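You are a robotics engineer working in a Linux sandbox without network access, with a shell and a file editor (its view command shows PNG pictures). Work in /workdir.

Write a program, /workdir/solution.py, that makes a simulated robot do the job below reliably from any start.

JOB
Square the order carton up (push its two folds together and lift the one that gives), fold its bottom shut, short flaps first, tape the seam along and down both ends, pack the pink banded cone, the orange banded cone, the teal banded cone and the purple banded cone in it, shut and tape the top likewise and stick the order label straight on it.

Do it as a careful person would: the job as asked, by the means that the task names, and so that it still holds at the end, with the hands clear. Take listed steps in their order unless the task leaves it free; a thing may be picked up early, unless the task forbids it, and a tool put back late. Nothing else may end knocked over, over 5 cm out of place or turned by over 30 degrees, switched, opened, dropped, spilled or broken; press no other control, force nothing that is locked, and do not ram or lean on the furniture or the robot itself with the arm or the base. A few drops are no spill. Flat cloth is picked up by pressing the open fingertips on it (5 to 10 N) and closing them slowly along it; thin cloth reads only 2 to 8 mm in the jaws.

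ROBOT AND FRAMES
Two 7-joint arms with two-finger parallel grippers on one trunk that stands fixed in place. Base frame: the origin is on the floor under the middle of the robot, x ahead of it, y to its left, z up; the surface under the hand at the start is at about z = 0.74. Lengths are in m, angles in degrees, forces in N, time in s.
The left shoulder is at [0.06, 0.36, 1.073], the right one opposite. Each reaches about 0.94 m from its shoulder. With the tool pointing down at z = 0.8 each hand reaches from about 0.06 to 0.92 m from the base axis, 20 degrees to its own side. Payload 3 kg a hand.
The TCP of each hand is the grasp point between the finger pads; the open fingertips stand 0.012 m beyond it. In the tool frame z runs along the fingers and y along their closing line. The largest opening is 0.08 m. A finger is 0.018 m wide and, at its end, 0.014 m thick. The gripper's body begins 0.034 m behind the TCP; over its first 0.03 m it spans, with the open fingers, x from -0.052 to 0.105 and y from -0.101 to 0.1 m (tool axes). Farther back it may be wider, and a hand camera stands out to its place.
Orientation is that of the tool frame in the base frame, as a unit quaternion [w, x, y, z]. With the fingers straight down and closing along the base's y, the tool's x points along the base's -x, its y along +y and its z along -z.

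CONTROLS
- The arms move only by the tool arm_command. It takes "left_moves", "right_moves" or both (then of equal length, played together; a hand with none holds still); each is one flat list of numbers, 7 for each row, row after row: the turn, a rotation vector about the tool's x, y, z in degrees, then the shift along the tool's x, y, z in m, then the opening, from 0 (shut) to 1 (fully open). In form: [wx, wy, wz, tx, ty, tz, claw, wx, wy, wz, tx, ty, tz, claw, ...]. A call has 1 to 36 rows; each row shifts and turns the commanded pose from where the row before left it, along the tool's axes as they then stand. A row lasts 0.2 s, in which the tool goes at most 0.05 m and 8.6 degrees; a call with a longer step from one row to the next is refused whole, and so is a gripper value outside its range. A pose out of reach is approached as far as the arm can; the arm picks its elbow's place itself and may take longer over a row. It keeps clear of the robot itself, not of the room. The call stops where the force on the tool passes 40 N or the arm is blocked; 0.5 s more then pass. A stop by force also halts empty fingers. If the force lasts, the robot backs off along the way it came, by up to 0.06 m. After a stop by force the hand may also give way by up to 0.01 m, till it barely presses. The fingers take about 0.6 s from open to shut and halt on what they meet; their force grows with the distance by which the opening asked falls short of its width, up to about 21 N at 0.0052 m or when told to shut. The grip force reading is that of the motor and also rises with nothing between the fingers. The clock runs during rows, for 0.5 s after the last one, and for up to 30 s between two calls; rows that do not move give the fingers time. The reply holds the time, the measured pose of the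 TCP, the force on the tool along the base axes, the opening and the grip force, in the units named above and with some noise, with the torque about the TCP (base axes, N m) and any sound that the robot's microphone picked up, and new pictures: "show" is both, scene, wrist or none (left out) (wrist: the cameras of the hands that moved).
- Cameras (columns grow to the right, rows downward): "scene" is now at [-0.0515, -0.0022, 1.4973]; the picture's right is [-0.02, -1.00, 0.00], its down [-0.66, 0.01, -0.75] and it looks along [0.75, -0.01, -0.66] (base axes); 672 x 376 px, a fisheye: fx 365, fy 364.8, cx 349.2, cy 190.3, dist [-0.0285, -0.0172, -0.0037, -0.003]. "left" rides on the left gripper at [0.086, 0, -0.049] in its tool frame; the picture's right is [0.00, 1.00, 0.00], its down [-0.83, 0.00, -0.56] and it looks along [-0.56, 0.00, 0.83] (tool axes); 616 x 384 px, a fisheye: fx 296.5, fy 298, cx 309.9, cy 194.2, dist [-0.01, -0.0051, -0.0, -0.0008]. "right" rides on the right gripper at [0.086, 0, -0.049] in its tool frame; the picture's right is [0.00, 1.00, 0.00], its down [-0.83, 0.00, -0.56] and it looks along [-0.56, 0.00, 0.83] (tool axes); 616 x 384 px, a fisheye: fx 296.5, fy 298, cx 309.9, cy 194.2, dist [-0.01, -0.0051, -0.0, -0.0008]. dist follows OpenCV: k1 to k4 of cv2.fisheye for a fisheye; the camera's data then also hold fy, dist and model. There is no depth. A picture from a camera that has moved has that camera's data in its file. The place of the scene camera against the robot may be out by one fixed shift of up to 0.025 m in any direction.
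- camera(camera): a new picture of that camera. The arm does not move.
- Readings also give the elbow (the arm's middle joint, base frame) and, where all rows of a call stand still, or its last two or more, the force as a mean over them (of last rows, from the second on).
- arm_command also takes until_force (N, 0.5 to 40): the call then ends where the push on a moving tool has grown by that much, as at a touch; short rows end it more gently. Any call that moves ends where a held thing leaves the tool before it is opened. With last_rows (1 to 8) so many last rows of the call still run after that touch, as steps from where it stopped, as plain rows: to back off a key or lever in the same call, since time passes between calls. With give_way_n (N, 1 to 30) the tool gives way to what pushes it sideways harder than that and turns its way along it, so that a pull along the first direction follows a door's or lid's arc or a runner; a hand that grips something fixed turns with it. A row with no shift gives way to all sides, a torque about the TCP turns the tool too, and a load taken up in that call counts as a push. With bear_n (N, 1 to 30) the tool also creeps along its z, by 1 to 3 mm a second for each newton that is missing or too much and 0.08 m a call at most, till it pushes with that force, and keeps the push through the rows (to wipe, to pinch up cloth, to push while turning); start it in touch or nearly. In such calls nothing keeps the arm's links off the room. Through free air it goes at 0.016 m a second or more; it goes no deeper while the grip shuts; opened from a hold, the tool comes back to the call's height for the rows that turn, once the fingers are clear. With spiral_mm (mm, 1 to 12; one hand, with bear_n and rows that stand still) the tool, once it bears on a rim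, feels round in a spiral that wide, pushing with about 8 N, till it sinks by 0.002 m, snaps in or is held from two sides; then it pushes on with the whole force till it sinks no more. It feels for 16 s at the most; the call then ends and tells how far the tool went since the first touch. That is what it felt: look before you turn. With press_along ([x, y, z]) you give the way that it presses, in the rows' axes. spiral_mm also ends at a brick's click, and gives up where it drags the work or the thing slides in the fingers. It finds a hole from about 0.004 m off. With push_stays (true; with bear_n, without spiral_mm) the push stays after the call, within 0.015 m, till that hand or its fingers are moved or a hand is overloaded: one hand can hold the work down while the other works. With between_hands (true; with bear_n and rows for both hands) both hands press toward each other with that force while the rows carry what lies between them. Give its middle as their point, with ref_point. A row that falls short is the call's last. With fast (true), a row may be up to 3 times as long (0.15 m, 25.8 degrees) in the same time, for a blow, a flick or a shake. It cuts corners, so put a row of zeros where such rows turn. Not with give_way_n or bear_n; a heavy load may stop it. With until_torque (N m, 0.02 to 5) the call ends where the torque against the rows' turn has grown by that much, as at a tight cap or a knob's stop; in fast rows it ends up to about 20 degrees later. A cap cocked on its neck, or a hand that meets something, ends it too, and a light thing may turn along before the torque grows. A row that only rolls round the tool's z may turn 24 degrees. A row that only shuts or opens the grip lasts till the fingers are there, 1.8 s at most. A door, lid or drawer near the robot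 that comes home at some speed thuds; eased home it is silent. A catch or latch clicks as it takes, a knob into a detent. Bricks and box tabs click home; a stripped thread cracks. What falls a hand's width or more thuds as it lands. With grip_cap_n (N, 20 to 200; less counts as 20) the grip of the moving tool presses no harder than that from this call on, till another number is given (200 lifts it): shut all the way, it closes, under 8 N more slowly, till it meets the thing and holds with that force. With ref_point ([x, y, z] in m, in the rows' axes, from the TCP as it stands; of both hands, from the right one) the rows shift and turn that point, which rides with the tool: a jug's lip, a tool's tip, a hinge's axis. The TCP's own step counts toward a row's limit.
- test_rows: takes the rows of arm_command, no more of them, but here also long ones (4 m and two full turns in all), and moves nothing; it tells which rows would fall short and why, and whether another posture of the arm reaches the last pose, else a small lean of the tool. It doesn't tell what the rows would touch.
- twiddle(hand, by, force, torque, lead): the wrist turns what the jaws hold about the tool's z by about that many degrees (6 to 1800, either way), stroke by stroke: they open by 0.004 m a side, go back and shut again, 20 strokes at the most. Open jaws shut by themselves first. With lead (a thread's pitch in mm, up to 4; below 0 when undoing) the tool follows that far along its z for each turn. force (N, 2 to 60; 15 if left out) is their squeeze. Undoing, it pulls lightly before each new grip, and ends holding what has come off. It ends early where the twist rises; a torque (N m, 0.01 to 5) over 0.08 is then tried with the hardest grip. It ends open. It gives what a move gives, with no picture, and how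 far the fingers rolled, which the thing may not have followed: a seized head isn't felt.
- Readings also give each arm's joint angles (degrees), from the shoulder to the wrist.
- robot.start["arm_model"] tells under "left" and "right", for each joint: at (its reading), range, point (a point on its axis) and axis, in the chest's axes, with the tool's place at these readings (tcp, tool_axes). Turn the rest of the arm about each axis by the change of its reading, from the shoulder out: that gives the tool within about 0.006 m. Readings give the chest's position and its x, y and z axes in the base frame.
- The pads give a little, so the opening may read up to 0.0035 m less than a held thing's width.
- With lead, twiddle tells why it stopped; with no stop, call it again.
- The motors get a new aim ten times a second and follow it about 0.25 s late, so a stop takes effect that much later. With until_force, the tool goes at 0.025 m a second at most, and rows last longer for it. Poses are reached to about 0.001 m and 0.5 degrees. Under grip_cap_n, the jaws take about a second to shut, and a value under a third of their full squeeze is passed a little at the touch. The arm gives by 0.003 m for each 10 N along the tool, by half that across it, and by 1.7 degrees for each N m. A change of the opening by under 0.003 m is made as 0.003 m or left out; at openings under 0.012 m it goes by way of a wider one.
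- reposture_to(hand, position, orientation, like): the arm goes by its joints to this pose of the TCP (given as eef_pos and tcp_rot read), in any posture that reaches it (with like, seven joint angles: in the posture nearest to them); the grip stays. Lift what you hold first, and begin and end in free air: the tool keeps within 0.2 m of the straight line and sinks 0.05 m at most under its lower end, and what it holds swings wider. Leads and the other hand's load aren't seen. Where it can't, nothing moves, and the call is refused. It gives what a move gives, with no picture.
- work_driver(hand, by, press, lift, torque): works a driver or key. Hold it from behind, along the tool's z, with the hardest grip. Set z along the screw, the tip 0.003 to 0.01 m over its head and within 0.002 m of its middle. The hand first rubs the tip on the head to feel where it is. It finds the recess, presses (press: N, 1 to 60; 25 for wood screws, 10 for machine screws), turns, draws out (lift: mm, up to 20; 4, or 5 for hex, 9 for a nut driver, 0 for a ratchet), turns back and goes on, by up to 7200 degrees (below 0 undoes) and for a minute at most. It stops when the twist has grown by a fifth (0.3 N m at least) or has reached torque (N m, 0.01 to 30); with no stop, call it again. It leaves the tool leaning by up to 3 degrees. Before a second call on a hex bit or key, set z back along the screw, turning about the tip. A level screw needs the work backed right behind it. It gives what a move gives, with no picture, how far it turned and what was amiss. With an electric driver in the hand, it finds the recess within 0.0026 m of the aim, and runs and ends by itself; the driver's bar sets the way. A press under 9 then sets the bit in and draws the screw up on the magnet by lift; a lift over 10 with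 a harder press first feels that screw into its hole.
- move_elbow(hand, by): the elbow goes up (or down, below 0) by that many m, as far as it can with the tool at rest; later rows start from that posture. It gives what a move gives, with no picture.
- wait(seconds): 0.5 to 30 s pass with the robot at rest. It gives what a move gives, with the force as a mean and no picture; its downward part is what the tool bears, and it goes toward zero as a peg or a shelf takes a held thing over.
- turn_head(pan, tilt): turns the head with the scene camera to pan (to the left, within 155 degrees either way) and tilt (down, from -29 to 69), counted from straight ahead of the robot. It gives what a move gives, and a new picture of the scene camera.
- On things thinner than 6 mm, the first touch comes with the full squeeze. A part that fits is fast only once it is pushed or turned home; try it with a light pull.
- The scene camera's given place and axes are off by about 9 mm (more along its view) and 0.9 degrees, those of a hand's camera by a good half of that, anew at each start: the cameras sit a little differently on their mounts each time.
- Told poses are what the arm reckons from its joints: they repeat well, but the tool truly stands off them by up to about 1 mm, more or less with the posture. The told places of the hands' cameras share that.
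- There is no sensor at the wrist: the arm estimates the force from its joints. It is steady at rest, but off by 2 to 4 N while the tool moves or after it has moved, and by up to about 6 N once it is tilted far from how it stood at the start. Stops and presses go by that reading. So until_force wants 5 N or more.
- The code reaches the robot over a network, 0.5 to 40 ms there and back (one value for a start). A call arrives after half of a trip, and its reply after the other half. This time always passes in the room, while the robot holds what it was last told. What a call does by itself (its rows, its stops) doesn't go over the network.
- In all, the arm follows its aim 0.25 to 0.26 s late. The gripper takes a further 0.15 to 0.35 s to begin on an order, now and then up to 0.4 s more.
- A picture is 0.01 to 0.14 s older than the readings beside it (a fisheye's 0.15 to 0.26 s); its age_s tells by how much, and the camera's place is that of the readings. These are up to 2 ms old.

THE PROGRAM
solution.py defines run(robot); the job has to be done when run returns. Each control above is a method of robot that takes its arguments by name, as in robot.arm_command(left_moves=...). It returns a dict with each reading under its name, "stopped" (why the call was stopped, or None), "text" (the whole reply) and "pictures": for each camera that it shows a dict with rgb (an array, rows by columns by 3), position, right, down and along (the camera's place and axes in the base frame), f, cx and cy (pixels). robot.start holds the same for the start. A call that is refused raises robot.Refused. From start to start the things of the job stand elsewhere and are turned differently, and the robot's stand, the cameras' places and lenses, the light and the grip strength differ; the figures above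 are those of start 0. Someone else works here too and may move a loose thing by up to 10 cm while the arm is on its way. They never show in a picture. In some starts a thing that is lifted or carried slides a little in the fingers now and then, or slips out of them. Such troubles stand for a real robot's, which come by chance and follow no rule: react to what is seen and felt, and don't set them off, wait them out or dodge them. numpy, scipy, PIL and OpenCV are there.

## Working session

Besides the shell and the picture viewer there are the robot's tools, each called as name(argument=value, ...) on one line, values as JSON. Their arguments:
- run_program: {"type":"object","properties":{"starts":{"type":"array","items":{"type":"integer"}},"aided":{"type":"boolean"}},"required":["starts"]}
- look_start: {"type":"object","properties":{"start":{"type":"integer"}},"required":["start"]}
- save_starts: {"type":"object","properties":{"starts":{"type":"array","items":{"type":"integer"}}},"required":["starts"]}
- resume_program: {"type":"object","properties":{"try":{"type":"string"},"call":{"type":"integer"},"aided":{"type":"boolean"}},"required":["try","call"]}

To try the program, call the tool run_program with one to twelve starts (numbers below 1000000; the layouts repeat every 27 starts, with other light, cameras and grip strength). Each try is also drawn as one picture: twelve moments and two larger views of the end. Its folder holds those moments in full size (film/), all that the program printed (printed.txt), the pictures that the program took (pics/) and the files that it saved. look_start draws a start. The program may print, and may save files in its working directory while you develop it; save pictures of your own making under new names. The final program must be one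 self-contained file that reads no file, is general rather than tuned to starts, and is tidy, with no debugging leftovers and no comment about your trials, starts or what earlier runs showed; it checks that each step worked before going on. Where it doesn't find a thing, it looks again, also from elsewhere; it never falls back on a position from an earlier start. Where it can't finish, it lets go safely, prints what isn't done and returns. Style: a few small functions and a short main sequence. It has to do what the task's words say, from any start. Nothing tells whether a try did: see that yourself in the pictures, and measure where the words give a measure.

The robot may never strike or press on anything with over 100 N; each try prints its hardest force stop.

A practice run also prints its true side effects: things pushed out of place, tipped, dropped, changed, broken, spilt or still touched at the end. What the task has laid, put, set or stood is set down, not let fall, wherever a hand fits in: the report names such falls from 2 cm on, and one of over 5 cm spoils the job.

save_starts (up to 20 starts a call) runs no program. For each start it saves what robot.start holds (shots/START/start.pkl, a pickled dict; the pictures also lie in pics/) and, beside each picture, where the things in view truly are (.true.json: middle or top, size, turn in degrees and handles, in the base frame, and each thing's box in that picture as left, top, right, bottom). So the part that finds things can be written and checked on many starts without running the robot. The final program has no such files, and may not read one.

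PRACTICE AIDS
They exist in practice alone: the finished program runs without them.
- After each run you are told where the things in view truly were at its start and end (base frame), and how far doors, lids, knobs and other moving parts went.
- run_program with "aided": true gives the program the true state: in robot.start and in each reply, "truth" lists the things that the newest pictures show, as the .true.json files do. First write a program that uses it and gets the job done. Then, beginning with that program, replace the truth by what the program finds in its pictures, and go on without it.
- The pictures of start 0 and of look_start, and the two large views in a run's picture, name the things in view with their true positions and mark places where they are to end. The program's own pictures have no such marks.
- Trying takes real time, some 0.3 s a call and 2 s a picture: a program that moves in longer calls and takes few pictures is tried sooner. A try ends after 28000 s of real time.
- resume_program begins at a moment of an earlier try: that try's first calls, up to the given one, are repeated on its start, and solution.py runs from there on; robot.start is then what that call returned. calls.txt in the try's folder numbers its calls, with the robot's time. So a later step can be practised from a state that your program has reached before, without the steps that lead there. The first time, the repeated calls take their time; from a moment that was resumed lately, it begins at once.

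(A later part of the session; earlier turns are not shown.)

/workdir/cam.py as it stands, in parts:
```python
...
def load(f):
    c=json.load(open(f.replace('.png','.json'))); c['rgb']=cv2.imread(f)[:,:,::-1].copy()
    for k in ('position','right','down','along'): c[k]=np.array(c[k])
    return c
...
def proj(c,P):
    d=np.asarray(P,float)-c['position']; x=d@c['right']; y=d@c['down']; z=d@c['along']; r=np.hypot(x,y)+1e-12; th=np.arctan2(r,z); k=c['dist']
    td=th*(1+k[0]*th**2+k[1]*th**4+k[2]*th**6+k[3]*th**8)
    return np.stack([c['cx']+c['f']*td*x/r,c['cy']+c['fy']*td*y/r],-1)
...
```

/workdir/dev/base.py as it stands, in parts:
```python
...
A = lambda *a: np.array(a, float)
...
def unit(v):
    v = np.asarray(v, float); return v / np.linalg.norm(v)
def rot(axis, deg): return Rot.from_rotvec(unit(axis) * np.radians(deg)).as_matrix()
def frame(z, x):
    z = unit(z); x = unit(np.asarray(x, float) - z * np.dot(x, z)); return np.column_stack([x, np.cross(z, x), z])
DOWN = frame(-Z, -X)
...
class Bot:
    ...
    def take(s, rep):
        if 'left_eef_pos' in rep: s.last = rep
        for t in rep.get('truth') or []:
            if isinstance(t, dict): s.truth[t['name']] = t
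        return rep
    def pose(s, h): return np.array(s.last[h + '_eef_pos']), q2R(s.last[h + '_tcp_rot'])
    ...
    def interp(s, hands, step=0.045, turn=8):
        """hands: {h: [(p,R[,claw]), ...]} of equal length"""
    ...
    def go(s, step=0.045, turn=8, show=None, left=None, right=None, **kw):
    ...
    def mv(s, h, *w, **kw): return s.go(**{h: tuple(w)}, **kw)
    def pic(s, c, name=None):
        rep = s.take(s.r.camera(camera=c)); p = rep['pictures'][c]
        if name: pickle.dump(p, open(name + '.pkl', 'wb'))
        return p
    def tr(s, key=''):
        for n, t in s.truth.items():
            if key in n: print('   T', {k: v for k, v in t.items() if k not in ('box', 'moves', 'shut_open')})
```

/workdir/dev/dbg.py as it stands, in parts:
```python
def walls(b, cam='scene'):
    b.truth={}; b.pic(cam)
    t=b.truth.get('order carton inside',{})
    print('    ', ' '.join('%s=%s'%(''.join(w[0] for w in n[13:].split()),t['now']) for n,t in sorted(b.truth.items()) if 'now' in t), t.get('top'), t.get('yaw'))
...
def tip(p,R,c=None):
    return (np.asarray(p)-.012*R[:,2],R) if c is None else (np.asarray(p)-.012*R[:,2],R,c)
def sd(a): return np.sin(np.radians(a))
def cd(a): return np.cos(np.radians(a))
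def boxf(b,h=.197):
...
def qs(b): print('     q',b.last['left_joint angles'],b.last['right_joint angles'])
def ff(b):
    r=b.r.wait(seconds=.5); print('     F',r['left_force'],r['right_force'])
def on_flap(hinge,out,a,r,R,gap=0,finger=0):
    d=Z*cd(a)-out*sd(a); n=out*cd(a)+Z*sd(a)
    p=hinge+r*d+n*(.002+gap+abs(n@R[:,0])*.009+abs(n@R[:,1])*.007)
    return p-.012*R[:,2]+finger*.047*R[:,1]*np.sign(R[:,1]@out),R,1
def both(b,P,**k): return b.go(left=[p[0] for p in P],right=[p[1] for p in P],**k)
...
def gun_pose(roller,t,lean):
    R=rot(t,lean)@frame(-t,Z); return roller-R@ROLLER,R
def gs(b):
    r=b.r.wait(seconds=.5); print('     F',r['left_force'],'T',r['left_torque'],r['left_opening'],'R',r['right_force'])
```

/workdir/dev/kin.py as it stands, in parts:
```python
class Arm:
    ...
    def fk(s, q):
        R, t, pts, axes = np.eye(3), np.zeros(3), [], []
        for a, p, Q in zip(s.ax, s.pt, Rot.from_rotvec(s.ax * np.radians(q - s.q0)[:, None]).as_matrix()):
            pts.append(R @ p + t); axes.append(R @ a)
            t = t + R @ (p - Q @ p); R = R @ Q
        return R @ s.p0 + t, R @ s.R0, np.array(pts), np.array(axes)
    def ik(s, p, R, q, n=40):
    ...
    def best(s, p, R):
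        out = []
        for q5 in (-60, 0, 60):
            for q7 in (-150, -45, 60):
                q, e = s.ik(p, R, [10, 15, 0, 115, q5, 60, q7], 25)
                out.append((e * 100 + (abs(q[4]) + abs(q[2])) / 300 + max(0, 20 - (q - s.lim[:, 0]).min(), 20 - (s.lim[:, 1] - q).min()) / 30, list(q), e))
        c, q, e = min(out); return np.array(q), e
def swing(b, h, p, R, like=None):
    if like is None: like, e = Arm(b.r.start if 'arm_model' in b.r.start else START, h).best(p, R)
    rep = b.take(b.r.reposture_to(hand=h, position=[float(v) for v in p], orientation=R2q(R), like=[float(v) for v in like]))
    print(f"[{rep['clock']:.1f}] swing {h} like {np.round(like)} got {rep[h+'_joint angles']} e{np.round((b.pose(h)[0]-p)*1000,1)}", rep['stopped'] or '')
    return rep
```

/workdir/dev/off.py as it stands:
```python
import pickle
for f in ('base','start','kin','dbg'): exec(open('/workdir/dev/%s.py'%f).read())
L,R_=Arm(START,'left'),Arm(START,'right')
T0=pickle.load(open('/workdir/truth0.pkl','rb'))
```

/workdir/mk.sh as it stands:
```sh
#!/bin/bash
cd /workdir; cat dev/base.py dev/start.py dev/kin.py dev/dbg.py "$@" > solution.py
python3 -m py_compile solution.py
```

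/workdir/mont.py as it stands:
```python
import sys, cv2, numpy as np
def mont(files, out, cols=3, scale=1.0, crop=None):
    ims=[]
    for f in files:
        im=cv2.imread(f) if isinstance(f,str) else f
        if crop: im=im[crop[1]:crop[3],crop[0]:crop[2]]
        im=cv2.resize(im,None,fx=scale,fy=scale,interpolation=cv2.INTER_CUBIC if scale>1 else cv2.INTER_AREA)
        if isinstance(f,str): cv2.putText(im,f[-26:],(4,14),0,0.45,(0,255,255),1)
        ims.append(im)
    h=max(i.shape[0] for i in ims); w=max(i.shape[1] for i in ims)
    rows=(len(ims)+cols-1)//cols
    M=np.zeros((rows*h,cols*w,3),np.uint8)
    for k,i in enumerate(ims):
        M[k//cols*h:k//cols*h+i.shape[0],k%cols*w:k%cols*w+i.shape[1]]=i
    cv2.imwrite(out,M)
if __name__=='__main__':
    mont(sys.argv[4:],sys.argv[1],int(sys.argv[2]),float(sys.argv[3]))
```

View /workdir/v/a.png

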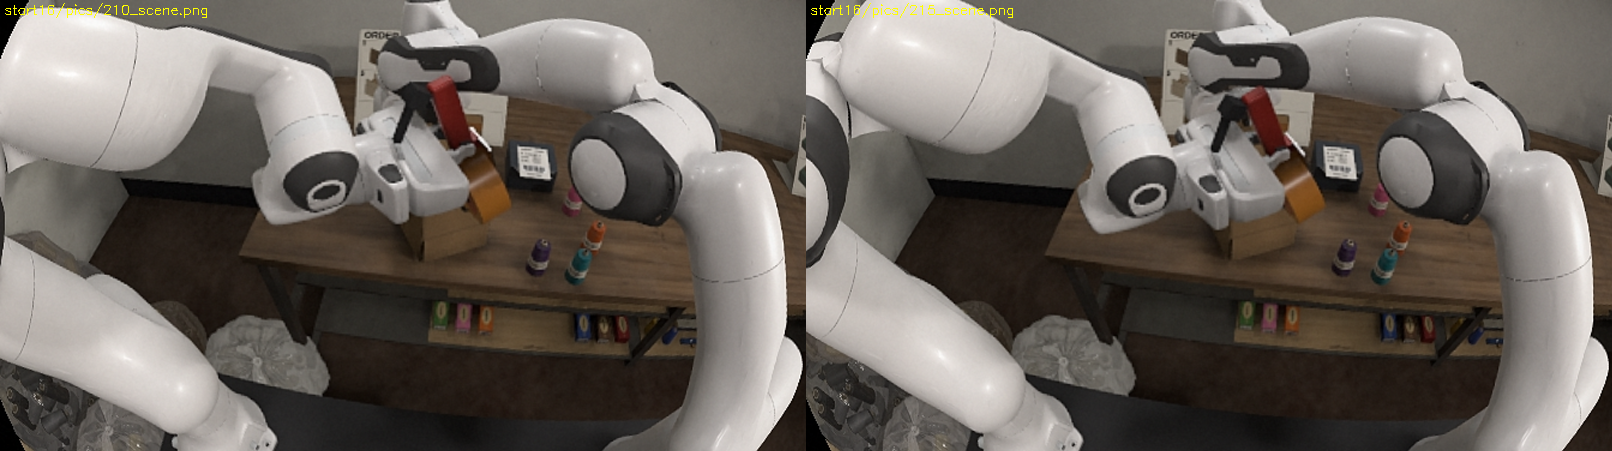

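```bash
cd /workdir && cat > dev/e14.py <<'EOF'
def run(robot):
    b = Bot(robot); b.claw={'left':0,'right':.6}
    c=A(.6075,.052,.937); s=rot(Z,30.3)@X; t=np.cross(Z,s)
    RH=frame(-Z,s); h=c+s*.075
    b.mv('right',h+Z*.012,RH,.15)
    P=[]
    for a in (10,20,30):
        R=rot(s,a)@RH; P.append((h-t*.014+Z*.000+R@A(0,-.02*np.sign(R[:,1]@-t),-.012),R,.15))
    b.go(right=P,turn=5); walls(b); qs(b); print(b.last['right_elbow'])
    b.take(robot.move_elbow(hand='right',by=-.06)); qs(b); print(b.last['right_elbow'])
    swing(b,'left',*gun_pose(c-s*.06+t*.17+Z*.03,t,0))
    b.mv('left',*gun_pose(c-s*.14+t*.1+Z*.02,t,0)); r=b.mv('left',*gun_pose(c-s*.14-Z*.055,t,0)); gs(b); qs(b); b.pic('scene')
    if r['stopped']: return
    b.mv('left',*gun_pose(c-s*.123-Z*.055,t,0),step=.01); gs(b)
    b.mv('left',*gun_pose(c-s*.119-Z*.055,t,0),step=.01); gs(b); b.pic('scene')
    b.mv('left',*gun_pose(c-s*.116-Z*.055,t,0),step=.01); gs(b)
    for z in (-.03,-.003):
        b.mv('left',*gun_pose(c-s*.116+Z*z,t,0),step=.005); gs(b); b.pic('scene')
    b.go(left=[gun_pose(c+(-s*.108)+(-s*cd(a)+Z*sd(a))*.011,t,0) for a in (30,60,90)],step=.005); gs(b); b.pic('scene')
    b.mv('left',*gun_pose(c-s*.08+Z*.013,t,0),step=.005); gs(b); walls(b); b.tr('tape')
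EOF
./mk.sh dev/e14.py
```

```text
(no output)
```

resume_program(try="025_start16", call=162, aided=true)

```text
start 16: the program ran to its end; ended at 218 s after 28 calls; force stops 0; side effects: order carton back bottom is still touched; order gun is still touched; picture: runs/027_start16/film.png
truly, at the start (base frame, m): pink banded cone middle [0.682, -0.276, 0.787], turned -107.0 degrees; order carton inside top [0.6, 0.175, 0.818], turned -90.0 degrees; orange banded cone middle [0.563, -0.308, 0.787], turned 139.0 degrees; teal banded cone middle [0.482, -0.264, 0.787], turned 120.0 degrees; purple banded cone middle [0.495, -0.177, 0.787], turned -10.0 degrees; order label middle [0.765, -0.175, 0.815], turned -90.0 degrees; order carton left wall middle [0.655, 0.205, 0.748], turned to 2.0 degrees (shut 90.0, open 0.0); order carton left bottom flap middle [0.56, 0.205, 0.748], turned to 0.0 degrees (shut 90.0, open 0.0); order carton front bottom flap middle [0.556, 0.175, 0.742], turned to 0.0 degrees (shut 90.0, open 0.0); order carton back wall middle [0.655, 0.025, 0.751], turned to 178.0 degrees (shut 90.0, open 0.0); order carton back bottom flap middle [0.556, 0.025, 0.751], turned to 0.0 degrees (shut 90.0, open 0.0); order carton left top flap middle [0.75, 0.205, 0.748], turned to 0.0 degrees (shut 90.0, open 0.0); order carton front top flap middle [0.754, 0.175, 0.742], turned to 0.0 degrees (shut 90.0, open 0.0); order carton right wall middle [0.655, -0.005, 0.744], turned to 2.0 degrees (shut 90.0, open 0.0); order carton right bottom flap middle [0.56, -0.005, 0.744], turned to -0.0 degrees (shut 90.0, open 0.0); order carton back top flap middle [0.754, 0.025, 0.751], turned to 0.0 degrees (shut 90.0, open 0.0)
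truly, at the end (base frame, m): order carton middle [0.562, 0.134, 0.875], turned -149.0 degrees; pink banded cone middle [0.682, -0.276, 0.787], turned -107.0 degrees; order carton inside top [0.601, 0.069, 0.93], turned -149.0 degrees; orange banded cone middle [0.563, -0.308, 0.787], turned 139.0 degrees; teal banded cone middle [0.482, -0.264, 0.787], turned 120.0 degrees; purple banded cone middle [0.495, -0.177, 0.787], turned -10.0 degrees; order label middle [0.765, -0.175, 0.815], turned -90.0 degrees; order carton left bottom flap middle [0.657, 0.104, 0.926], turned to 99.7 degrees (shut 90.0, open 0.0); red tape gun middle [0.496, -0.016, 1.091], turned -65.0 degrees; order carton back bottom flap middle [0.615, 0.032, 0.936], turned to 90.6 degrees (shut 90.0, open 0.0); order carton left wall middle [0.69, 0.121, 0.875], turned to 87.4 degrees (shut 90.0, open 0.0); order carton front bottom flap middle [0.577, 0.109, 0.959], turned to 53.2 degrees (shut 90.0, open 0.0); order carton back wall middle [0.635, -0.001, 0.876], turned to 92.6 degrees (shut 90.0, open 0.0); order carton right bottom flap middle [0.539, 0.03, 0.925], turned to 101.3 degrees (shut 90.0, open 0.0); order carton left top flap middle [0.691, 0.121, 0.781], turned to -1.0 degrees (shut 90.0, open 0.0); order carton right wall middle [0.507, 0.012, 0.875], turned to 87.4 degrees (shut 90.0, open 0.0)
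truly, parts that move: order carton left wall turns from 90 (shut) to 0 (open) degrees: 2 at the start, 2 to 87.4 on the way, 87.4 at the end; order carton left bottom flap turns from 90 (shut) to 0 (open) degrees: 0 at the start, 0 to 101.1 on the way, 99.7 at the end; order carton front bottom flap turns from 90 (shut) to 0 (open) degrees: 0 at the start, 0 to 90.6 on the way, 53.2 at the end; order carton back wall turns from 90 (shut) to 0 (open) degrees: 178 at the start, 92.6 to 178 on the way, 92.6 at the end; order carton back bottom flap turns from 90 (shut) to 0 (open) degrees: 0 at the start, 0 to 90.6 on the way, 90.6 at the end; order carton left top flap turns from 90 (shut) to 0 (open) degrees: 0 at the start, -1 to 0 on the way, -1 at the end; order carton front top flap turns from 90 (shut) to 0 (open) degrees: 0 at the start, 0 to 0 on the way, 0 at the end; order carton right wall turns from 90 (shut) to 0 (open) degrees: 2 at the start, 2 to 87.4 on the way, 87.4 at the end
[189.8] r p[0.6733 0.0892 0.9502] e[ 1.  -0.6  1.2] a0.1 F[-3.  -2.8 18.3] o0.0131 g3.3  
[191.8] r p[0.6749 0.0866 0.9566] e[ 1.3 -0.9 -0.8] a0.5 F[-2.6 -2.4 14. ] o0.0112 g0.0  
     bbf=90.6 bw=92.6 fbf=55.7 lbf=99.7 ltf=-1.0 lw=87.4 rbf=101.3 rw=87.4 [0.602, 0.068, 0.93] -149.0
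     q [-2.1, 4.0, 1.5, 121.8, 0.2, 53.8, 1.0] [17.8, 48.1, 18.3, 68.2, 17.5, 66.4, -187.5]
[0.326, -0.2469, 1.2259]
     q [-2.2, 4.0, 1.5, 121.8, 0.2, 53.8, 1.0] [-6.1, 65.7, 63.3, 67.9, -27.3, 68.1, -167.4]
[0.369, -0.319, 1.169]
[197.7] swing left like [ 15. -37.   0. 164. 121.  55.  44.] got [14.6, -37.0, 0.3, 163.5, 120.6, 55.4, 43.9] e[ 0.6 -0.1  0.4] 
[198.8] l p[0.4073 0.0504 1.1388] e[-0.4 -0.7 -0.2] a0.1 F[ 3.7  0.4 -6.1] o0.0219 g29.5  
[200.7] l p[ 0.458  -0.0349  1.0641] e[-0.1  0.4  0.1] a0.1 F[ 2.9  0.8 -5.2] o0.0219 g29.9  
     F [2.8, 0.9, -5.3] T [-0.13, -0.03, 0.13] 0.0219 R [0.4, -2.9, 16.9]
     q [20.0, -6.2, 19.9, 147.0, 155.5, 54.5, 16.9] [-6.1, 65.7, 63.3, 67.8, -27.2, 68.1, -167.5]
[202.7] l p[ 0.473  -0.0266  1.0642] e[0.2 0.1 0.2] a0.2 F[ 2.6 -0.3 -4.2] o0.0219 g30.2  
     F [2.5, -0.1, -4.6] T [0.02, -0.05, 0.19] 0.0219 R [0.4, -3.2, 16.7]
[204.4] l p[ 0.4753 -0.0254  1.064 ] e[-1.  -0.7  0. ] a0.7 F[-0.1 -2.1 -4.9] o0.0219 g29.6  
     F [0.0, -2.1, -4.8] T [-0.27, 0.35, 0.09] 0.0219 R [0.7, -2.7, 16.6]
[206.2] l p[ 0.4783 -0.0237  1.0642] e[-0.6 -0.5  0.2] a0.9 F[-1.6 -1.9 -4.1] o0.0222 g29.7  
     F [-1.6, -2.0, -4.1] T [-0.47, 0.7, -0.01] 0.022 R [0.9, -2.4, 16.4]
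[208.7] l p[ 0.478  -0.0228  1.0888] e[-0.9  0.4 -0.2] a0.2 F[-1.9 -2.3 -5.3] o0.0222 g30.3  
     F [-1.9, -2.3, -5.5] T [-0.38, 0.81, -0.12] 0.0222 R [0.9, -2.3, 16.8]
[211.5] l p[ 0.4785 -0.0237  1.1154] e[-0.4 -0.5 -0.6] a0.2 F[-1.  -3.7 -5.4] o0.0224 g29.7  
     F [-1.0, -3.6, -5.2] T [-0.35, 0.77, -0.06] 0.0224 R [1.0, -2.1, 16.5]
[214.3] l p[ 0.4872 -0.0177  1.1313] e[1.4 1.4 1.3] a1.9 F[ 2.8 -0.3 -1.7] o0.0219 g29.6  
     F [2.9, -0.1, -1.0] T [-0.02, -0.27, 0.08] 0.0219 R [0.0, -2.8, 16.6]
[217.1] l p[ 0.5099 -0.0054  1.1325] e[-0.  -0.4  0.5] a0.1 F[ 2.  -0.8  1.9] o0.0219 g30.2  
     F [2.0, -0.8, 1.7] T [0.02, -0.16, -0.01] 0.0219 R [0.2, -2.6, 16.6]
     bbf=90.6 bw=92.6 fbf=53.2 lbf=99.7 ltf=-1.0 lw=87.4 rbf=101.3 rw=87.4 [0.601, 0.069, 0.93] -149.0
   T {'name': 'red tape gun', 'centre': [0.496, -0.016, 1.091], 'size': [0.307, 0.125, 0.058], 'yaw': -65.0, 'tilt': 91, 'foot_top_z': [0.937, 1.245], 'handles': [[0.511, -0.006, 1.184]]}
```

```bash
cd /workdir && python3 mont.py v/a.png 2 1.2 $(ls runs/027_start16/pics/*scene.png | tail -4); ls runs/027_start16/film
```

```text
00_188s.png
01_192s.png
02_192s.png
03_202s.png
04_205s.png
05_210s.png
06_210s.png
07_213s.png
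08_215s.png
09_218s.png
10_218s.png
11_218s.png
```

View /workdir/v/a.png

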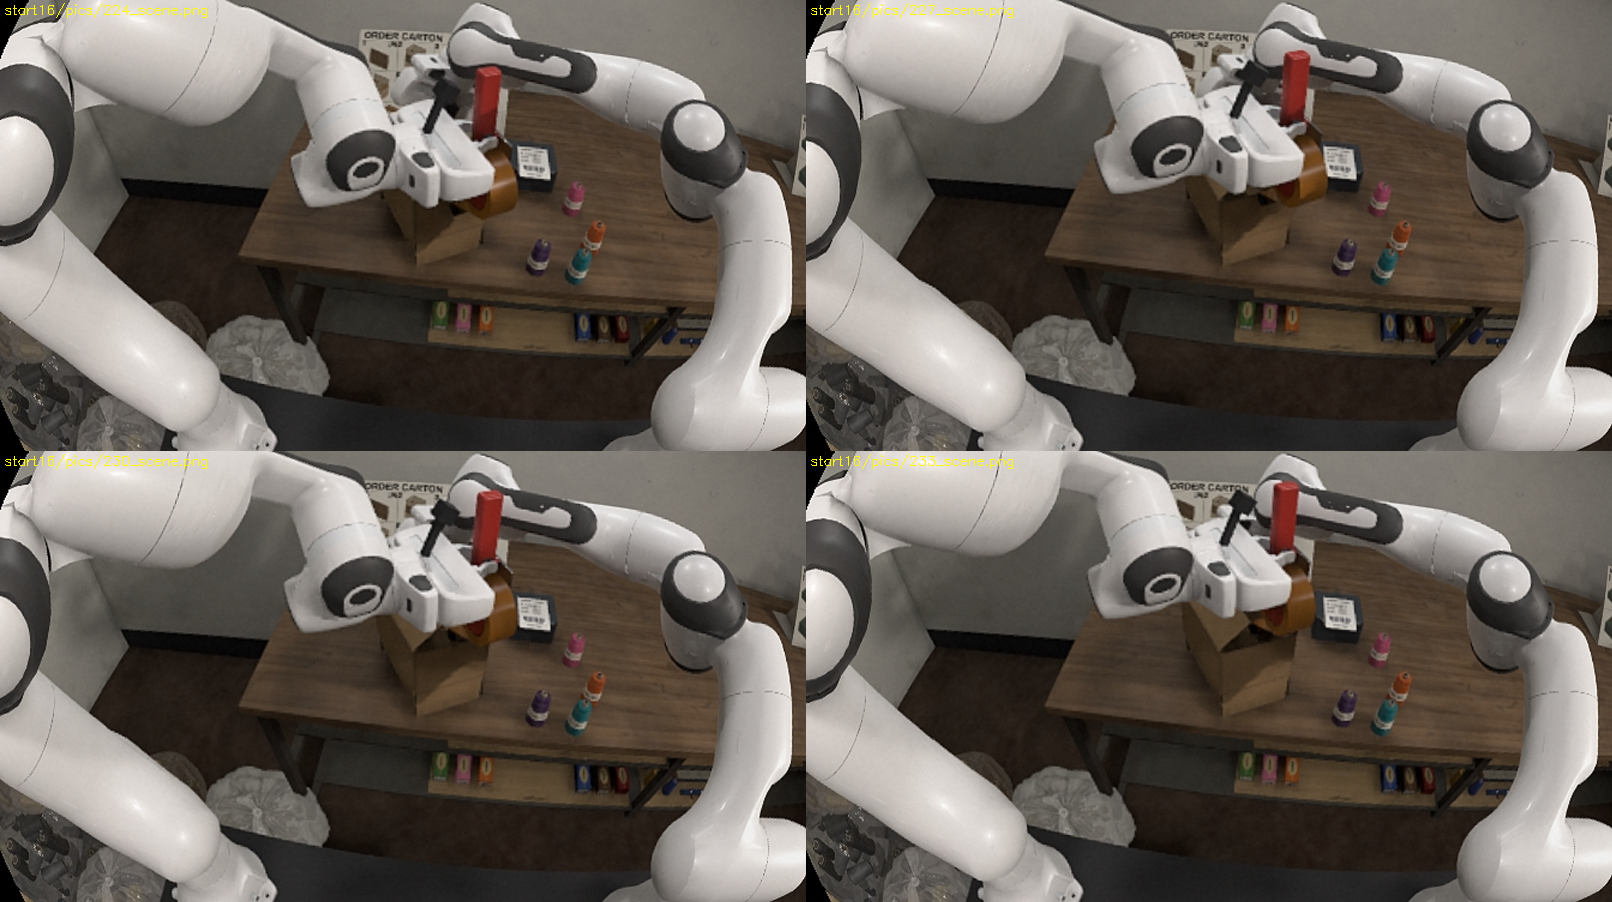

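View /workdir/runs/027_start16/film.png

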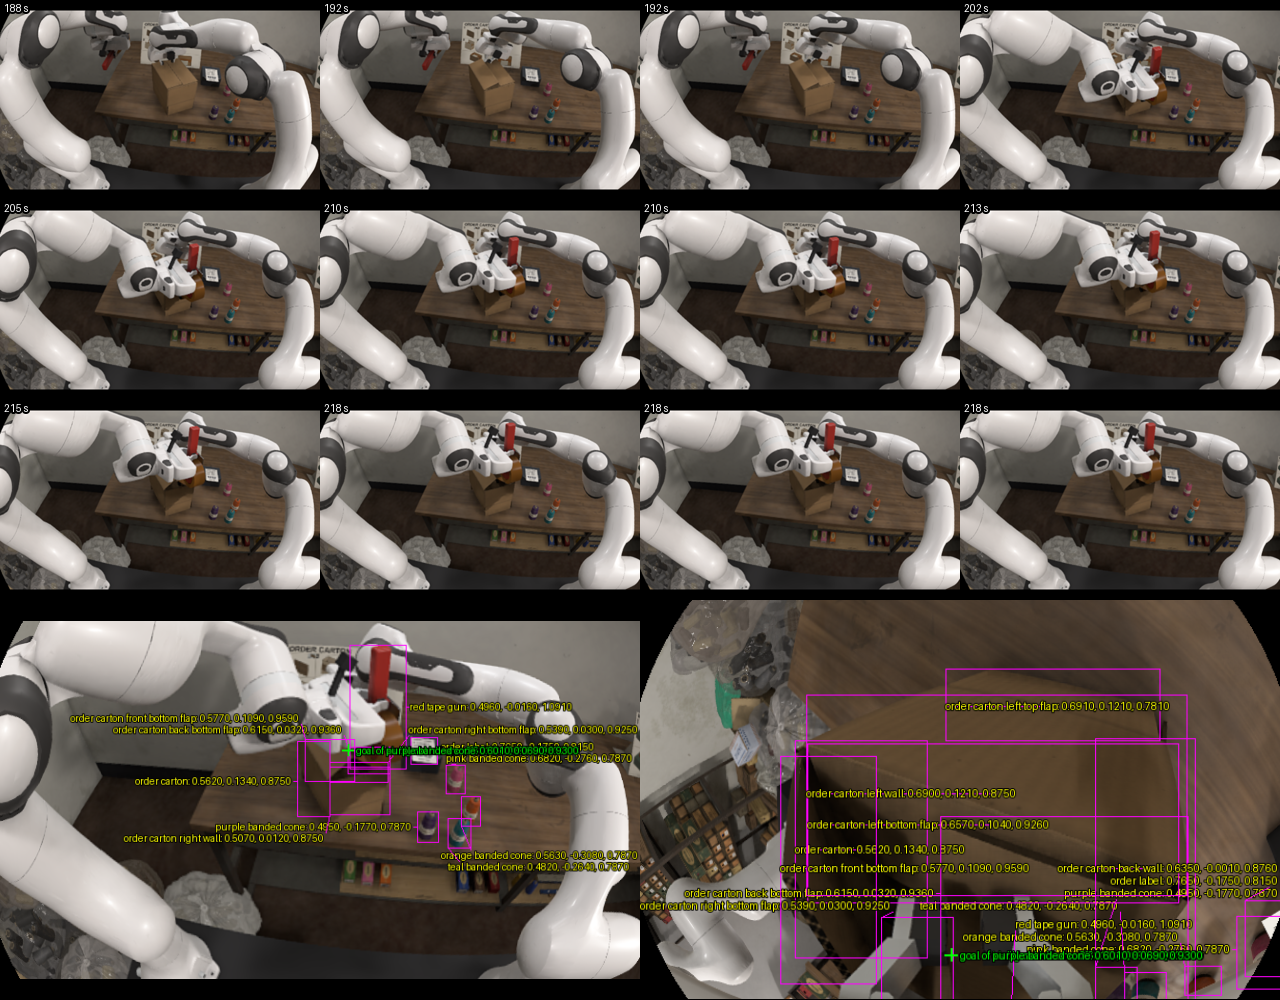

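```bash
cd /workdir && cat >> dev/off.py <<'EOF'
def margin(arm,q): return min((q-arm.lim[:,0]).min(),(arm.lim[:,1]-q).min())
def seg(a,b,r,n): return [(*(a+(b-a)*k/max(1,n-1)),r) for k in range(n)]
def spheres(arm,q,side=1,o=.08):
    p,R,P,AX=arm.fk(np.array(q,float)); w=P[5]; f=AX[4]*np.sign(AX[4]@(w-P[3])); a6=AX[5]; S=[]
    S+=seg(P[1],P[3],.07,5)+seg(P[3],w-f*.22,.065,4)+seg(w-f*.2+a6*.06*side,w+a6*.085*side,.042,6)+seg(w,w+a6*.03*side,.052,2)
    j=p-R[:,2]*.2104; S+=seg(j-R[:,2]*.03,p-R[:,2]*.125,.047,4)
    for z in (-.058,-.075): S+=seg(p+R@A(0,-.078,z),p+R@A(0,.078,z),.026,7)
    S+=[(*(p+R@A(.095,0,-.062)),.022),(*(p+R@A(-.035,0,-.062)),.02)]
    for y in (-1,1): S+=seg(p+R@A(0,y*(o/2+.008),.003),p+R@A(0,y*(o/2+.012),-.03),.011,3)
    return np.array(S)
def gun_spheres(p,R):
    g=lambda x,y,z=0: p+R@A(-.182-x,-.033+y,z)
    S=seg(g(-.283,.033),g(-.17,.033),.021,7)+seg(g(0,0,-.014),g(0,0,.014),.014,3)
    for a in range(0,360,45): S+=seg(g(-.108+.04*cd(a),.057+.04*sd(a),-.014),g(-.108+.04*cd(a),.057+.04*sd(a),.016),.016,2)
    return np.array(S)
def gapS(S,T): return (np.linalg.norm(S[:,None,:3]-T[None,:,:3],axis=2)-S[:,None,3]-T[None,:,3]).min()
def chain(arm,P,q=None):
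    k=len(P)//2
    if q is None: q,e=arm.best(*P[k][:2])
    out=[None]*len(P)
    for rng in (range(k,len(P)),range(k,-1,-1)):
        qq=q
        for i in rng: qq,e=arm.ik(P[i][0],P[i][1],qq,25); out[i]=(qq,e)
    return out
EOF
cat > dev/s2.py <<'EOF'
exec(open('/workdir/dev/off.py').read())
import cam
c=cam.load('runs/027_start16/pics/224_scene.png'); im=cv2.resize(c['rgb'][:,:,::-1],None,fx=2,fy=2)
ql=[20.0, -6.2, 19.9, 147.0, 155.5, 54.5, 16.9]; qr=[-6.1, 65.7, 63.3, 67.8, -27.2, 68.1, -167.5]
p,R=L.fk(np.array(ql))[:2]
for S,col in ((spheres(L,ql,1,.022),(0,0,255)),(spheres(R_,qr,1,.01),(255,0,0)),(gun_spheres(p,R),(0,160,0))):
    for x in S:
        uv=cam.proj(c,x[:3])*2; cv2.circle(im,(int(uv[0]),int(uv[1])),int(2*c['f']*x[3]/np.linalg.norm(x[:3]-c['position'])),col,1)
cv2.imwrite('v/a.png',im); print(L.ax.round(2),R_.ax.round(2),L.pt.round(3))
EOF
PYTHONPATH=. python3 dev/s2.py
```

```text
Traceback (most recent call last):
  File "/workdir/dev/s2.py", line 1, in <module>
    exec(open('/workdir/dev/off.py').read())
    ~~~~^^^^^^^^^^^^^^^^^^^^^^^^^^^^^^^^^^^^
  File "<string>", line 2, in <module>
  File "<string>", line 1, in <module>
ModuleNotFoundError: No module named 'cv2'
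```

View /workdir/v/a.png

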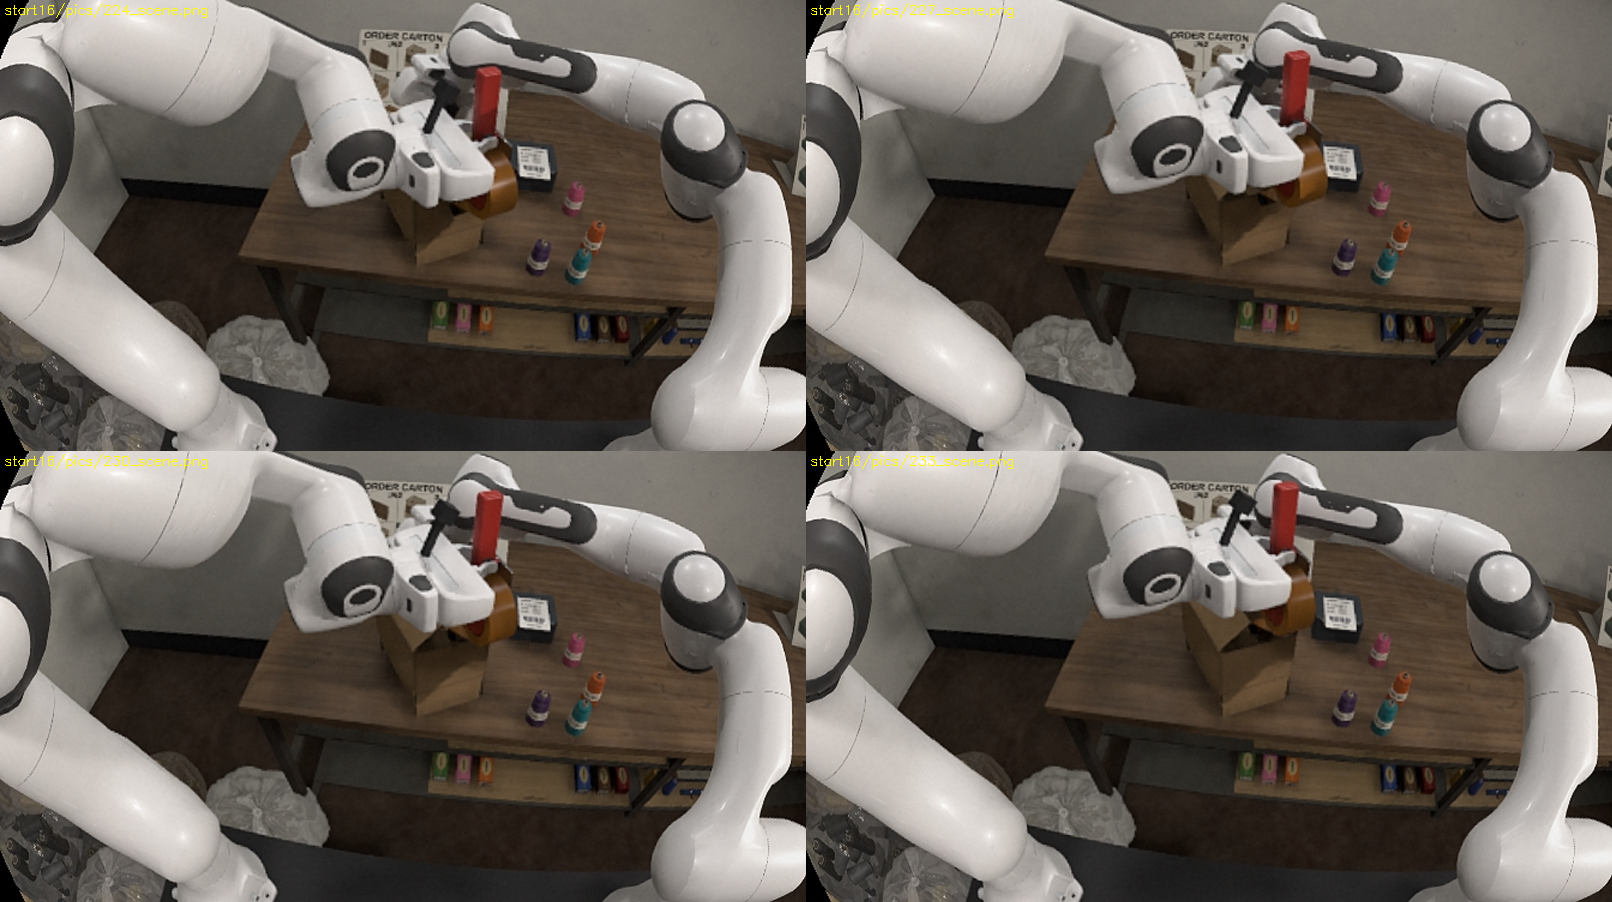

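```bash
cd /workdir && sed -i '1a import sys; sys.path.append("/workdir")' dev/off.py && python3 dev/s2.py
```

```text
[[ 0.    0.   -1.  ]
 [ 0.3   0.95  0.  ]
 [-0.14  0.05 -0.99]
 [ 0.37  0.93 -0.01]
 [-0.8   0.33  0.5 ]
 [ 0.37  0.93 -0.  ]
 [ 0.    0.    1.  ]] [[ 0.    0.    1.  ]
 [-0.1   0.99  0.  ]
 [-0.44 -0.05  0.9 ]
 [-0.19  0.98 -0.04]
 [ 0.91  0.16 -0.37]
 [-0.17  0.99  0.  ]
 [-0.    0.   -1.  ]] [[0.06  0.36  1.073]
 [0.06  0.36  1.073]
 [0.105 0.346 1.386]
 [0.181 0.316 1.373]
 [0.528 0.176 1.253]
 [0.528 0.176 1.253]
 [0.609 0.143 1.146]]
```

View /workdir/v/a.png

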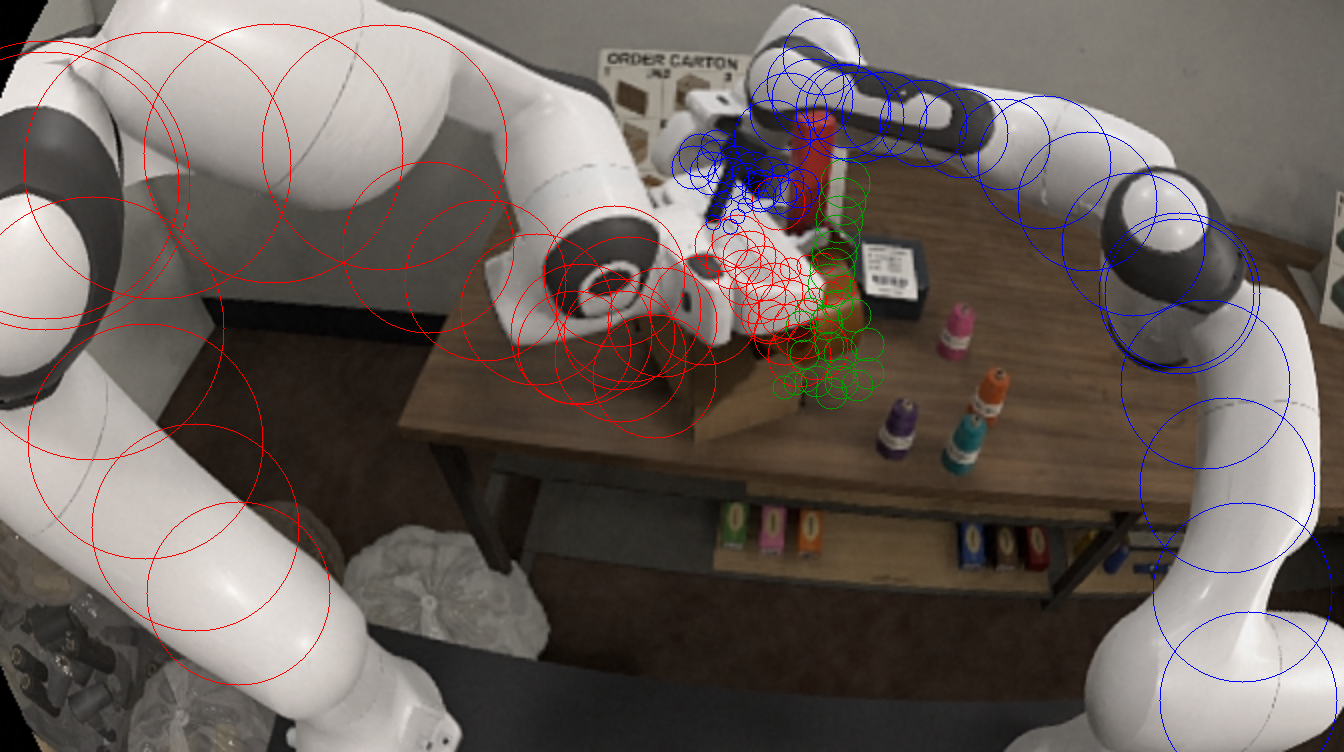

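```bash
cd /workdir && cat > dev/s3.py <<'EOF'
exec(open('/workdir/dev/off.py').read())
def holder(c,s,t,sh,kap,lam,camup):
    d=rot(Z,kap)@s; z=d*sd(lam)-Z*cd(lam); R=frame(z,d if camup else -d); return tip(c+s*sh+Z*(.002+.009*sd(lam)),R)
for top in (.937,.865):
  for xc,yc,psi in ((.6,.05,15),(.6,.05,25),(.56,.05,15),(.63,.05,10)):
    c=A(xc,yc,top); s=rot(Z,psi)@X; t=np.cross(Z,s)
    G={}
    for ln in (-30,0,20):
        P=[gun_pose(c-s*.122-Z*.055,t,ln),gun_pose(c-s*.09+Z*.015,t,ln)]
        G[ln]=[(spheres(L,q,-1,.022),gun_spheres(*p),margin(L,q),e) for (q,e),p in zip(chain(L,P),P)]
    print(top,xc,yc,psi,'L',{k:[(int(g[2]),int(g[3]*1000)) for g in v] for k,v in G.items()})
    for kap,lam,up in ((55,48,1),(65,48,1),(45,35,0),(55,35,0),(-45,25,1)):
        p,R=holder(c,s,t,.06,kap,lam if kap>0 else -lam,up); q,e=R_.best(p,R); S=spheres(R_,q)
        print('     ',kap,lam,up,np.round(q),int(e*1000),{k:(int(1000*min(gapS(S,g[0]) for g in v)),int(1000*min(gapS(S,g[1]) for g in v))) for k,v in G.items()})
EOF
python3 dev/s3.py
```

```text
0.937 0.6 0.05 15 L {-30: [(13, 0), (18, 0)], 0: [(23, 0), (28, 0)], 20: [(31, 0), (37, 0)]}
      55 48 1 [ 34.  29.   0. 104.  79.  26.  76.] 0 {-30: (57, 29), 0: (0, -3), 20: (-4, -22)}
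      65 48 1 [ 31.  30.   0. 101.  73.  36.  74.] 0 {-30: (83, 30), 0: (27, 20), 20: (17, -4)}
      45 35 0 [ 36.  29.   0. 105.  46.  19. -64.] 0 {-30: (1, 23), 0: (-34, -52), 20: (-41, -50)}
      55 35 0 [ 34.  29.   0. 103.  49.  26. -76.] 0 {-30: (28, 40), 0: (-16, -34), 20: (-34, -48)}
      -45 25 1 [  29.   53.    0.   56.   21.   85. -125.] 0 {-30: (82, 74), 0: (38, 0), 20: (24, -28)}
0.937 0.6 0.05 25 L {-30: [(5, 0), (12, 0)], 0: [(19, 0), (27, 0)], 20: [(28, 0), (35, 0)]}
      55 48 1 [ 32.  31.   0. 101.  73.  35.  74.] 0 {-30: (57, 29), 0: (1, -9), 20: (-4, -22)}
      65 48 1 [30. 33.  0. 97. 67. 45. 72.] 0 {-30: (84, 30), 0: (27, 9), 20: (18, -3)}
      45 35 0 [ 35.  30.   0. 102.  48.  26. -75.] 0 {-30: (10, 18), 0: (-40, -49), 20: (-36, -51)}
      55 35 0 [ 33.  31.  -0.  99.  48.  34. -84.] 0 {-30: (32, 29), 0: (-19, -48), 20: (-28, -55)}
      -45 25 1 [  31.   60.    0.   43.   19.   94. -131.] 0 {-30: (54, 20), 0: (26, -33), 20: (13, -49)}
0.937 0.56 0.05 15 L {-30: [(8, 0), (13, 0)], 0: [(17, 0), (23, 0)], 20: [(25, 0), (31, 0)]}
      55 48 1 [ 37.  24.   0. 111.  85.  24.  71.] 0 {-30: (59, 29), 0: (2, -2), 20: (-5, -20)}
      65 48 1 [ 34.  25.   0. 109.  77.  34.  70.] 0 {-30: (85, 30), 0: (28, 25), 20: (17, -2)}
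      45 35 0 [ 39.  24.   0. 112.  50.  16. -67.] 0 {-30: (4, 24), 0: (-34, -50), 20: (-43, -52)}
      55 35 0 [ 37.  25.   0. 110.  52.  23. -78.] 0 {-30: (31, 40), 0: (-17, -33), 20: (-30, -52)}
      -45 25 1 [  31.   43.    0.   73.   22.   78. -126.] 0 {-30: (94, 92), 0: (42, 3), 20: (22, -29)}
0.937 0.63 0.05 10 L {-30: [(16, 0), (20, 0)], 0: [(28, 0), (34, 0)], 20: [(38, 0), (44, 0)]}
      55 48 1 [33. 32.  0. 99. 78. 24. 80.] 0 {-30: (55, 29), 0: (0, -3), 20: (-5, -24)}
      65 48 1 [30. 33. -0. 97. 72. 33. 77.] 0 {-30: (83, 30), 0: (26, 22), 20: (14, -5)}
      45 35 0 [ 35.  32.   0. 101.  41.  18. -56.] 0 {-30: (-4, 23), 0: (-47, -53), 20: (-28, -41)}
      55 35 0 [ 33.  33.   0.  98.  45.  25. -69.] 0 {-30: (22, 40), 0: (-24, -37), 20: (-41, -41)}
      -45 25 1 [  28.   61.    0.   42.   22.   89. -120.] 0 {-30: (84, 82), 0: (41, 12), 20: (21, -22)}
0.865 0.6 0.05 15 L {-30: [(15, 0), (17, 0)], 0: [(23, 0), (27, 0)], 20: [(32, 0), (36, 0)]}
      55 48 1 [ 34.  37.   0. 101.  89.  26.  65.] 0 {-30: (60, 29), 0: (5, 1), 20: (-4, -15)}
      65 48 1 [31. 38.  0. 99. 80. 34. 65.] 0 {-30: (87, 30), 0: (30, 26), 20: (15, 2)}
      45 35 0 [ 10.  40.  27. 107.  10.   5. -43.] 0 {-30: (0, 18), 0: (-32, -55), 20: (-6, -42)}
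      55 35 0 [ 35.  37.  -0. 101.  58.  23. -86.] 0 {-30: (37, 40), 0: (-19, -35), 20: (-30, -52)}
      -45 25 1 [  30.   57.    0.   59.   22.   78. -127.] 0 {-30: (91, 83), 0: (40, -2), 20: (20, -33)}
0.865 0.6 0.05 25 L {-30: [(4, 0), (10, 0)], 0: [(17, 0), (24, 0)], 20: [(26, 0), (31, 0)]}
      55 48 1 [32. 38.  0. 99. 80. 34. 65.] 0 {-30: (60, 29), 0: (5, 0), 20: (-4, -15)}
      65 48 1 [30. 40.  0. 95. 72. 43. 64.] 0 {-30: (87, 30), 0: (30, 13), 20: (15, 2)}
      45 35 0 [ 36.  37.  -0. 100.  58.  22. -84.] 0 {-30: (15, 32), 0: (-37, -48), 20: (-51, -52)}
      55 35 0 [ 34.  38.  -0.  98.  55.  30. -92.] 0 {-30: (38, 40), 0: (-16, -37), 20: (-33, -57)}
      -45 25 1 [  31.   63.    0.   48.   19.   86. -133.] 0 {-30: (69, 29), 0: (25, -32), 20: (7, -54)}
0.865 0.56 0.05 15 L {-30: [(9, 0), (11, 0)], 0: [(17, 0), (21, 0)], 20: [(25, 0), (29, 0)]}
      55 48 1 [ 36.  33.   0. 108.  96.  24.  59.] 0 {-30: (61, 29), 0: (5, 6), 20: (-2, -14)}
      65 48 1 [ 34.  33.   0. 107.  86.  33.  60.] 0 {-30: (87, 30), 0: (31, 29), 20: (15, 7)}
      45 35 0 [ 10.  36.  29. 115.  12.   1. -43.] 0 {-30: (1, 18), 0: (-32, -55), 20: (-6, -42)}
      55 35 0 [  4.  38.  35. 113.  16.   7. -58.] 0 {-30: (19, 40), 0: (-37, -32), 20: (-26, -30)}
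      -45 25 1 [  32.   48.    0.   75.   23.   71. -129.] 0 {-30: (102, 96), 0: (43, 7), 20: (19, -35)}
0.865 0.63 0.05 10 L {-30: [(18, 0), (20, 0)], 0: [(28, 0), (32, 0)], 20: [(38, 0), (43, 0)]}
      55 48 1 [33. 40.  0. 96. 89. 23. 69.] 0 {-30: (60, 29), 0: (3, -1), 20: (-5, -19)}
      65 48 1 [31. 41.  0. 95. 80. 32. 69.] 0 {-30: (85, 30), 0: (28, 25), 20: (17, -1)}
      45 35 0 [ 14.  42.  22. 102.  12.   7. -40.] 0 {-30: (5, 18), 0: (-25, -50), 20: (-6, -49)}
      55 35 0 [ 34.  40.   0.  96.  54.  21. -79.] 0 {-30: (32, 40), 0: (-18, -32), 20: (-29, -53)}
      -45 25 1 [  28.   64.    0.   46.   22.   82. -123.] 0 {-30: (91, 95), 0: (42, 11), 20: (26, -24)}
```

```bash
cd /workdir && cat > dev/steps.py <<'EOF'
def axes(psi): s=rot(Z,psi)@X; return s,np.cross(Z,s)
def short_flaps(b,c,s,c2=None,s2=None,a0=0):
    def at(c,s,a,gap=0,dz=0):
        t=np.cross(Z,s); r=np.interp(a,(0,90,170),(.058,.04,.033))
        RL=rot(t,5)@frame(-Z,t*cd(20)+s*sd(20)); RR=rot(Z,180)@RL
        return on_flap(c+s*.107+Z*(dz-.004),s,a,r,RL,gap,1),on_flap(c-s*.107+Z*(dz-.004),-s,a,r,RR,gap,1)
    l,r=at(c,s,0,.015,.06); swing(b,'left',*l[:2]); swing(b,'right',*r[:2])
    both(b,[at(c,s,0,.015,.06),at(c,s,0,.015)])
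    both(b,[at(c,s,a) for a in (0,15,30,45,60,75,90,105,120,135,145)],step=.02)
    if c2 is not None:
        both(b,[at(c+(c2-c)*k,unit(s+(s2-s)*k),145) for k in (.25,.5,.75,1)],step=.02,turn=3); c,s=c2,s2
    both(b,[at(c,s,155)]); walls(b)
    both(b,[at(c,s,a) for a in (140,120,90)]+[at(c,s,90,.08)],step=.02)
def long_flaps(b,c,s):
    t=np.cross(Z,s); RL=frame(-Z*sd(63)-t*cd(63),t); RR=rot(Z,180)@RL
    def at(a,r,gap=0,dz=0): return on_flap(c+t*.077+Z*dz,t,a,r,RL,gap),on_flap(c-t*.077+Z*dz,-t,a,r,RR,gap)
    b.go(left=(b.pose('left')[0]+t*.12+Z*.05,),right=(b.pose('right')[0]-t*.12+Z*.05,))
    l,r=at(0,.058,.02,.08); swing(b,'left',*l[:2]); swing(b,'right',*r[:2])
    both(b,[at(0,.058,.015)])
    both(b,[at(a,.058-.016*a/90) for a in (0,15,30,45,60,75,90)]+[at(90,.042,-.008)],step=.02); ff(b); walls(b)
    both(b,[at(a,.042) for a in (75,60)]+[at(45,.04,.04,.08)],step=.02)
def holder(c,s,sh,dz,kap=55,lam=48):
    d=rot(Z,kap)@s; R=frame(d*sd(lam)-Z*cd(lam),d); return tip(c+s*sh+Z*(.002+.009*sd(lam)+dz)+d*.009*cd(lam),R,1)
EOF
cat > dev/e15.py <<'EOF'
def run(robot):
    b = Bot(robot)
    c,s,t=boxf(b)
    short_flaps(b,c,s,A(.6,.06,.937),axes(15)[0]); c,s,t=boxf(b)
    long_flaps(b,c,s); c,s,t=boxf(b)
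    b.go(left=(A(.55,.38,1.1),))
    swing(b,'right',*holder(c,s,.05,.1)[:2]); b.mv('right',*holder(c,s,.05,.055)); b.mv('right',*holder(c,s,.05,-.008),step=.01); ff(b); c,s,t=boxf(b)
    swing(b,'left',A(.55,.38,1.0),DOWN)
    G=rot(Z,2); p=A(.6125,.3665,.77)
    b.mv('left',p+Z*.06,G@DOWN,.8); b.mv('left',p,G@DOWN,.8); b.mv('left',None,None,0); b.mv('left',p+Z*.25,None); gs(b)
    swing(b,'left',*gun_pose(c-s*.06+t*.17+Z*.03,t,0))
    b.mv('left',*gun_pose(c-s*.14+t*.1+Z*.02,t,-30)); r=b.mv('left',*gun_pose(c-s*.135-Z*.055,t,-30)); gs(b); qs(b); b.pic('scene')
EOF
./mk.sh dev/steps.py dev/e15.py
```

```text
(no output)
```

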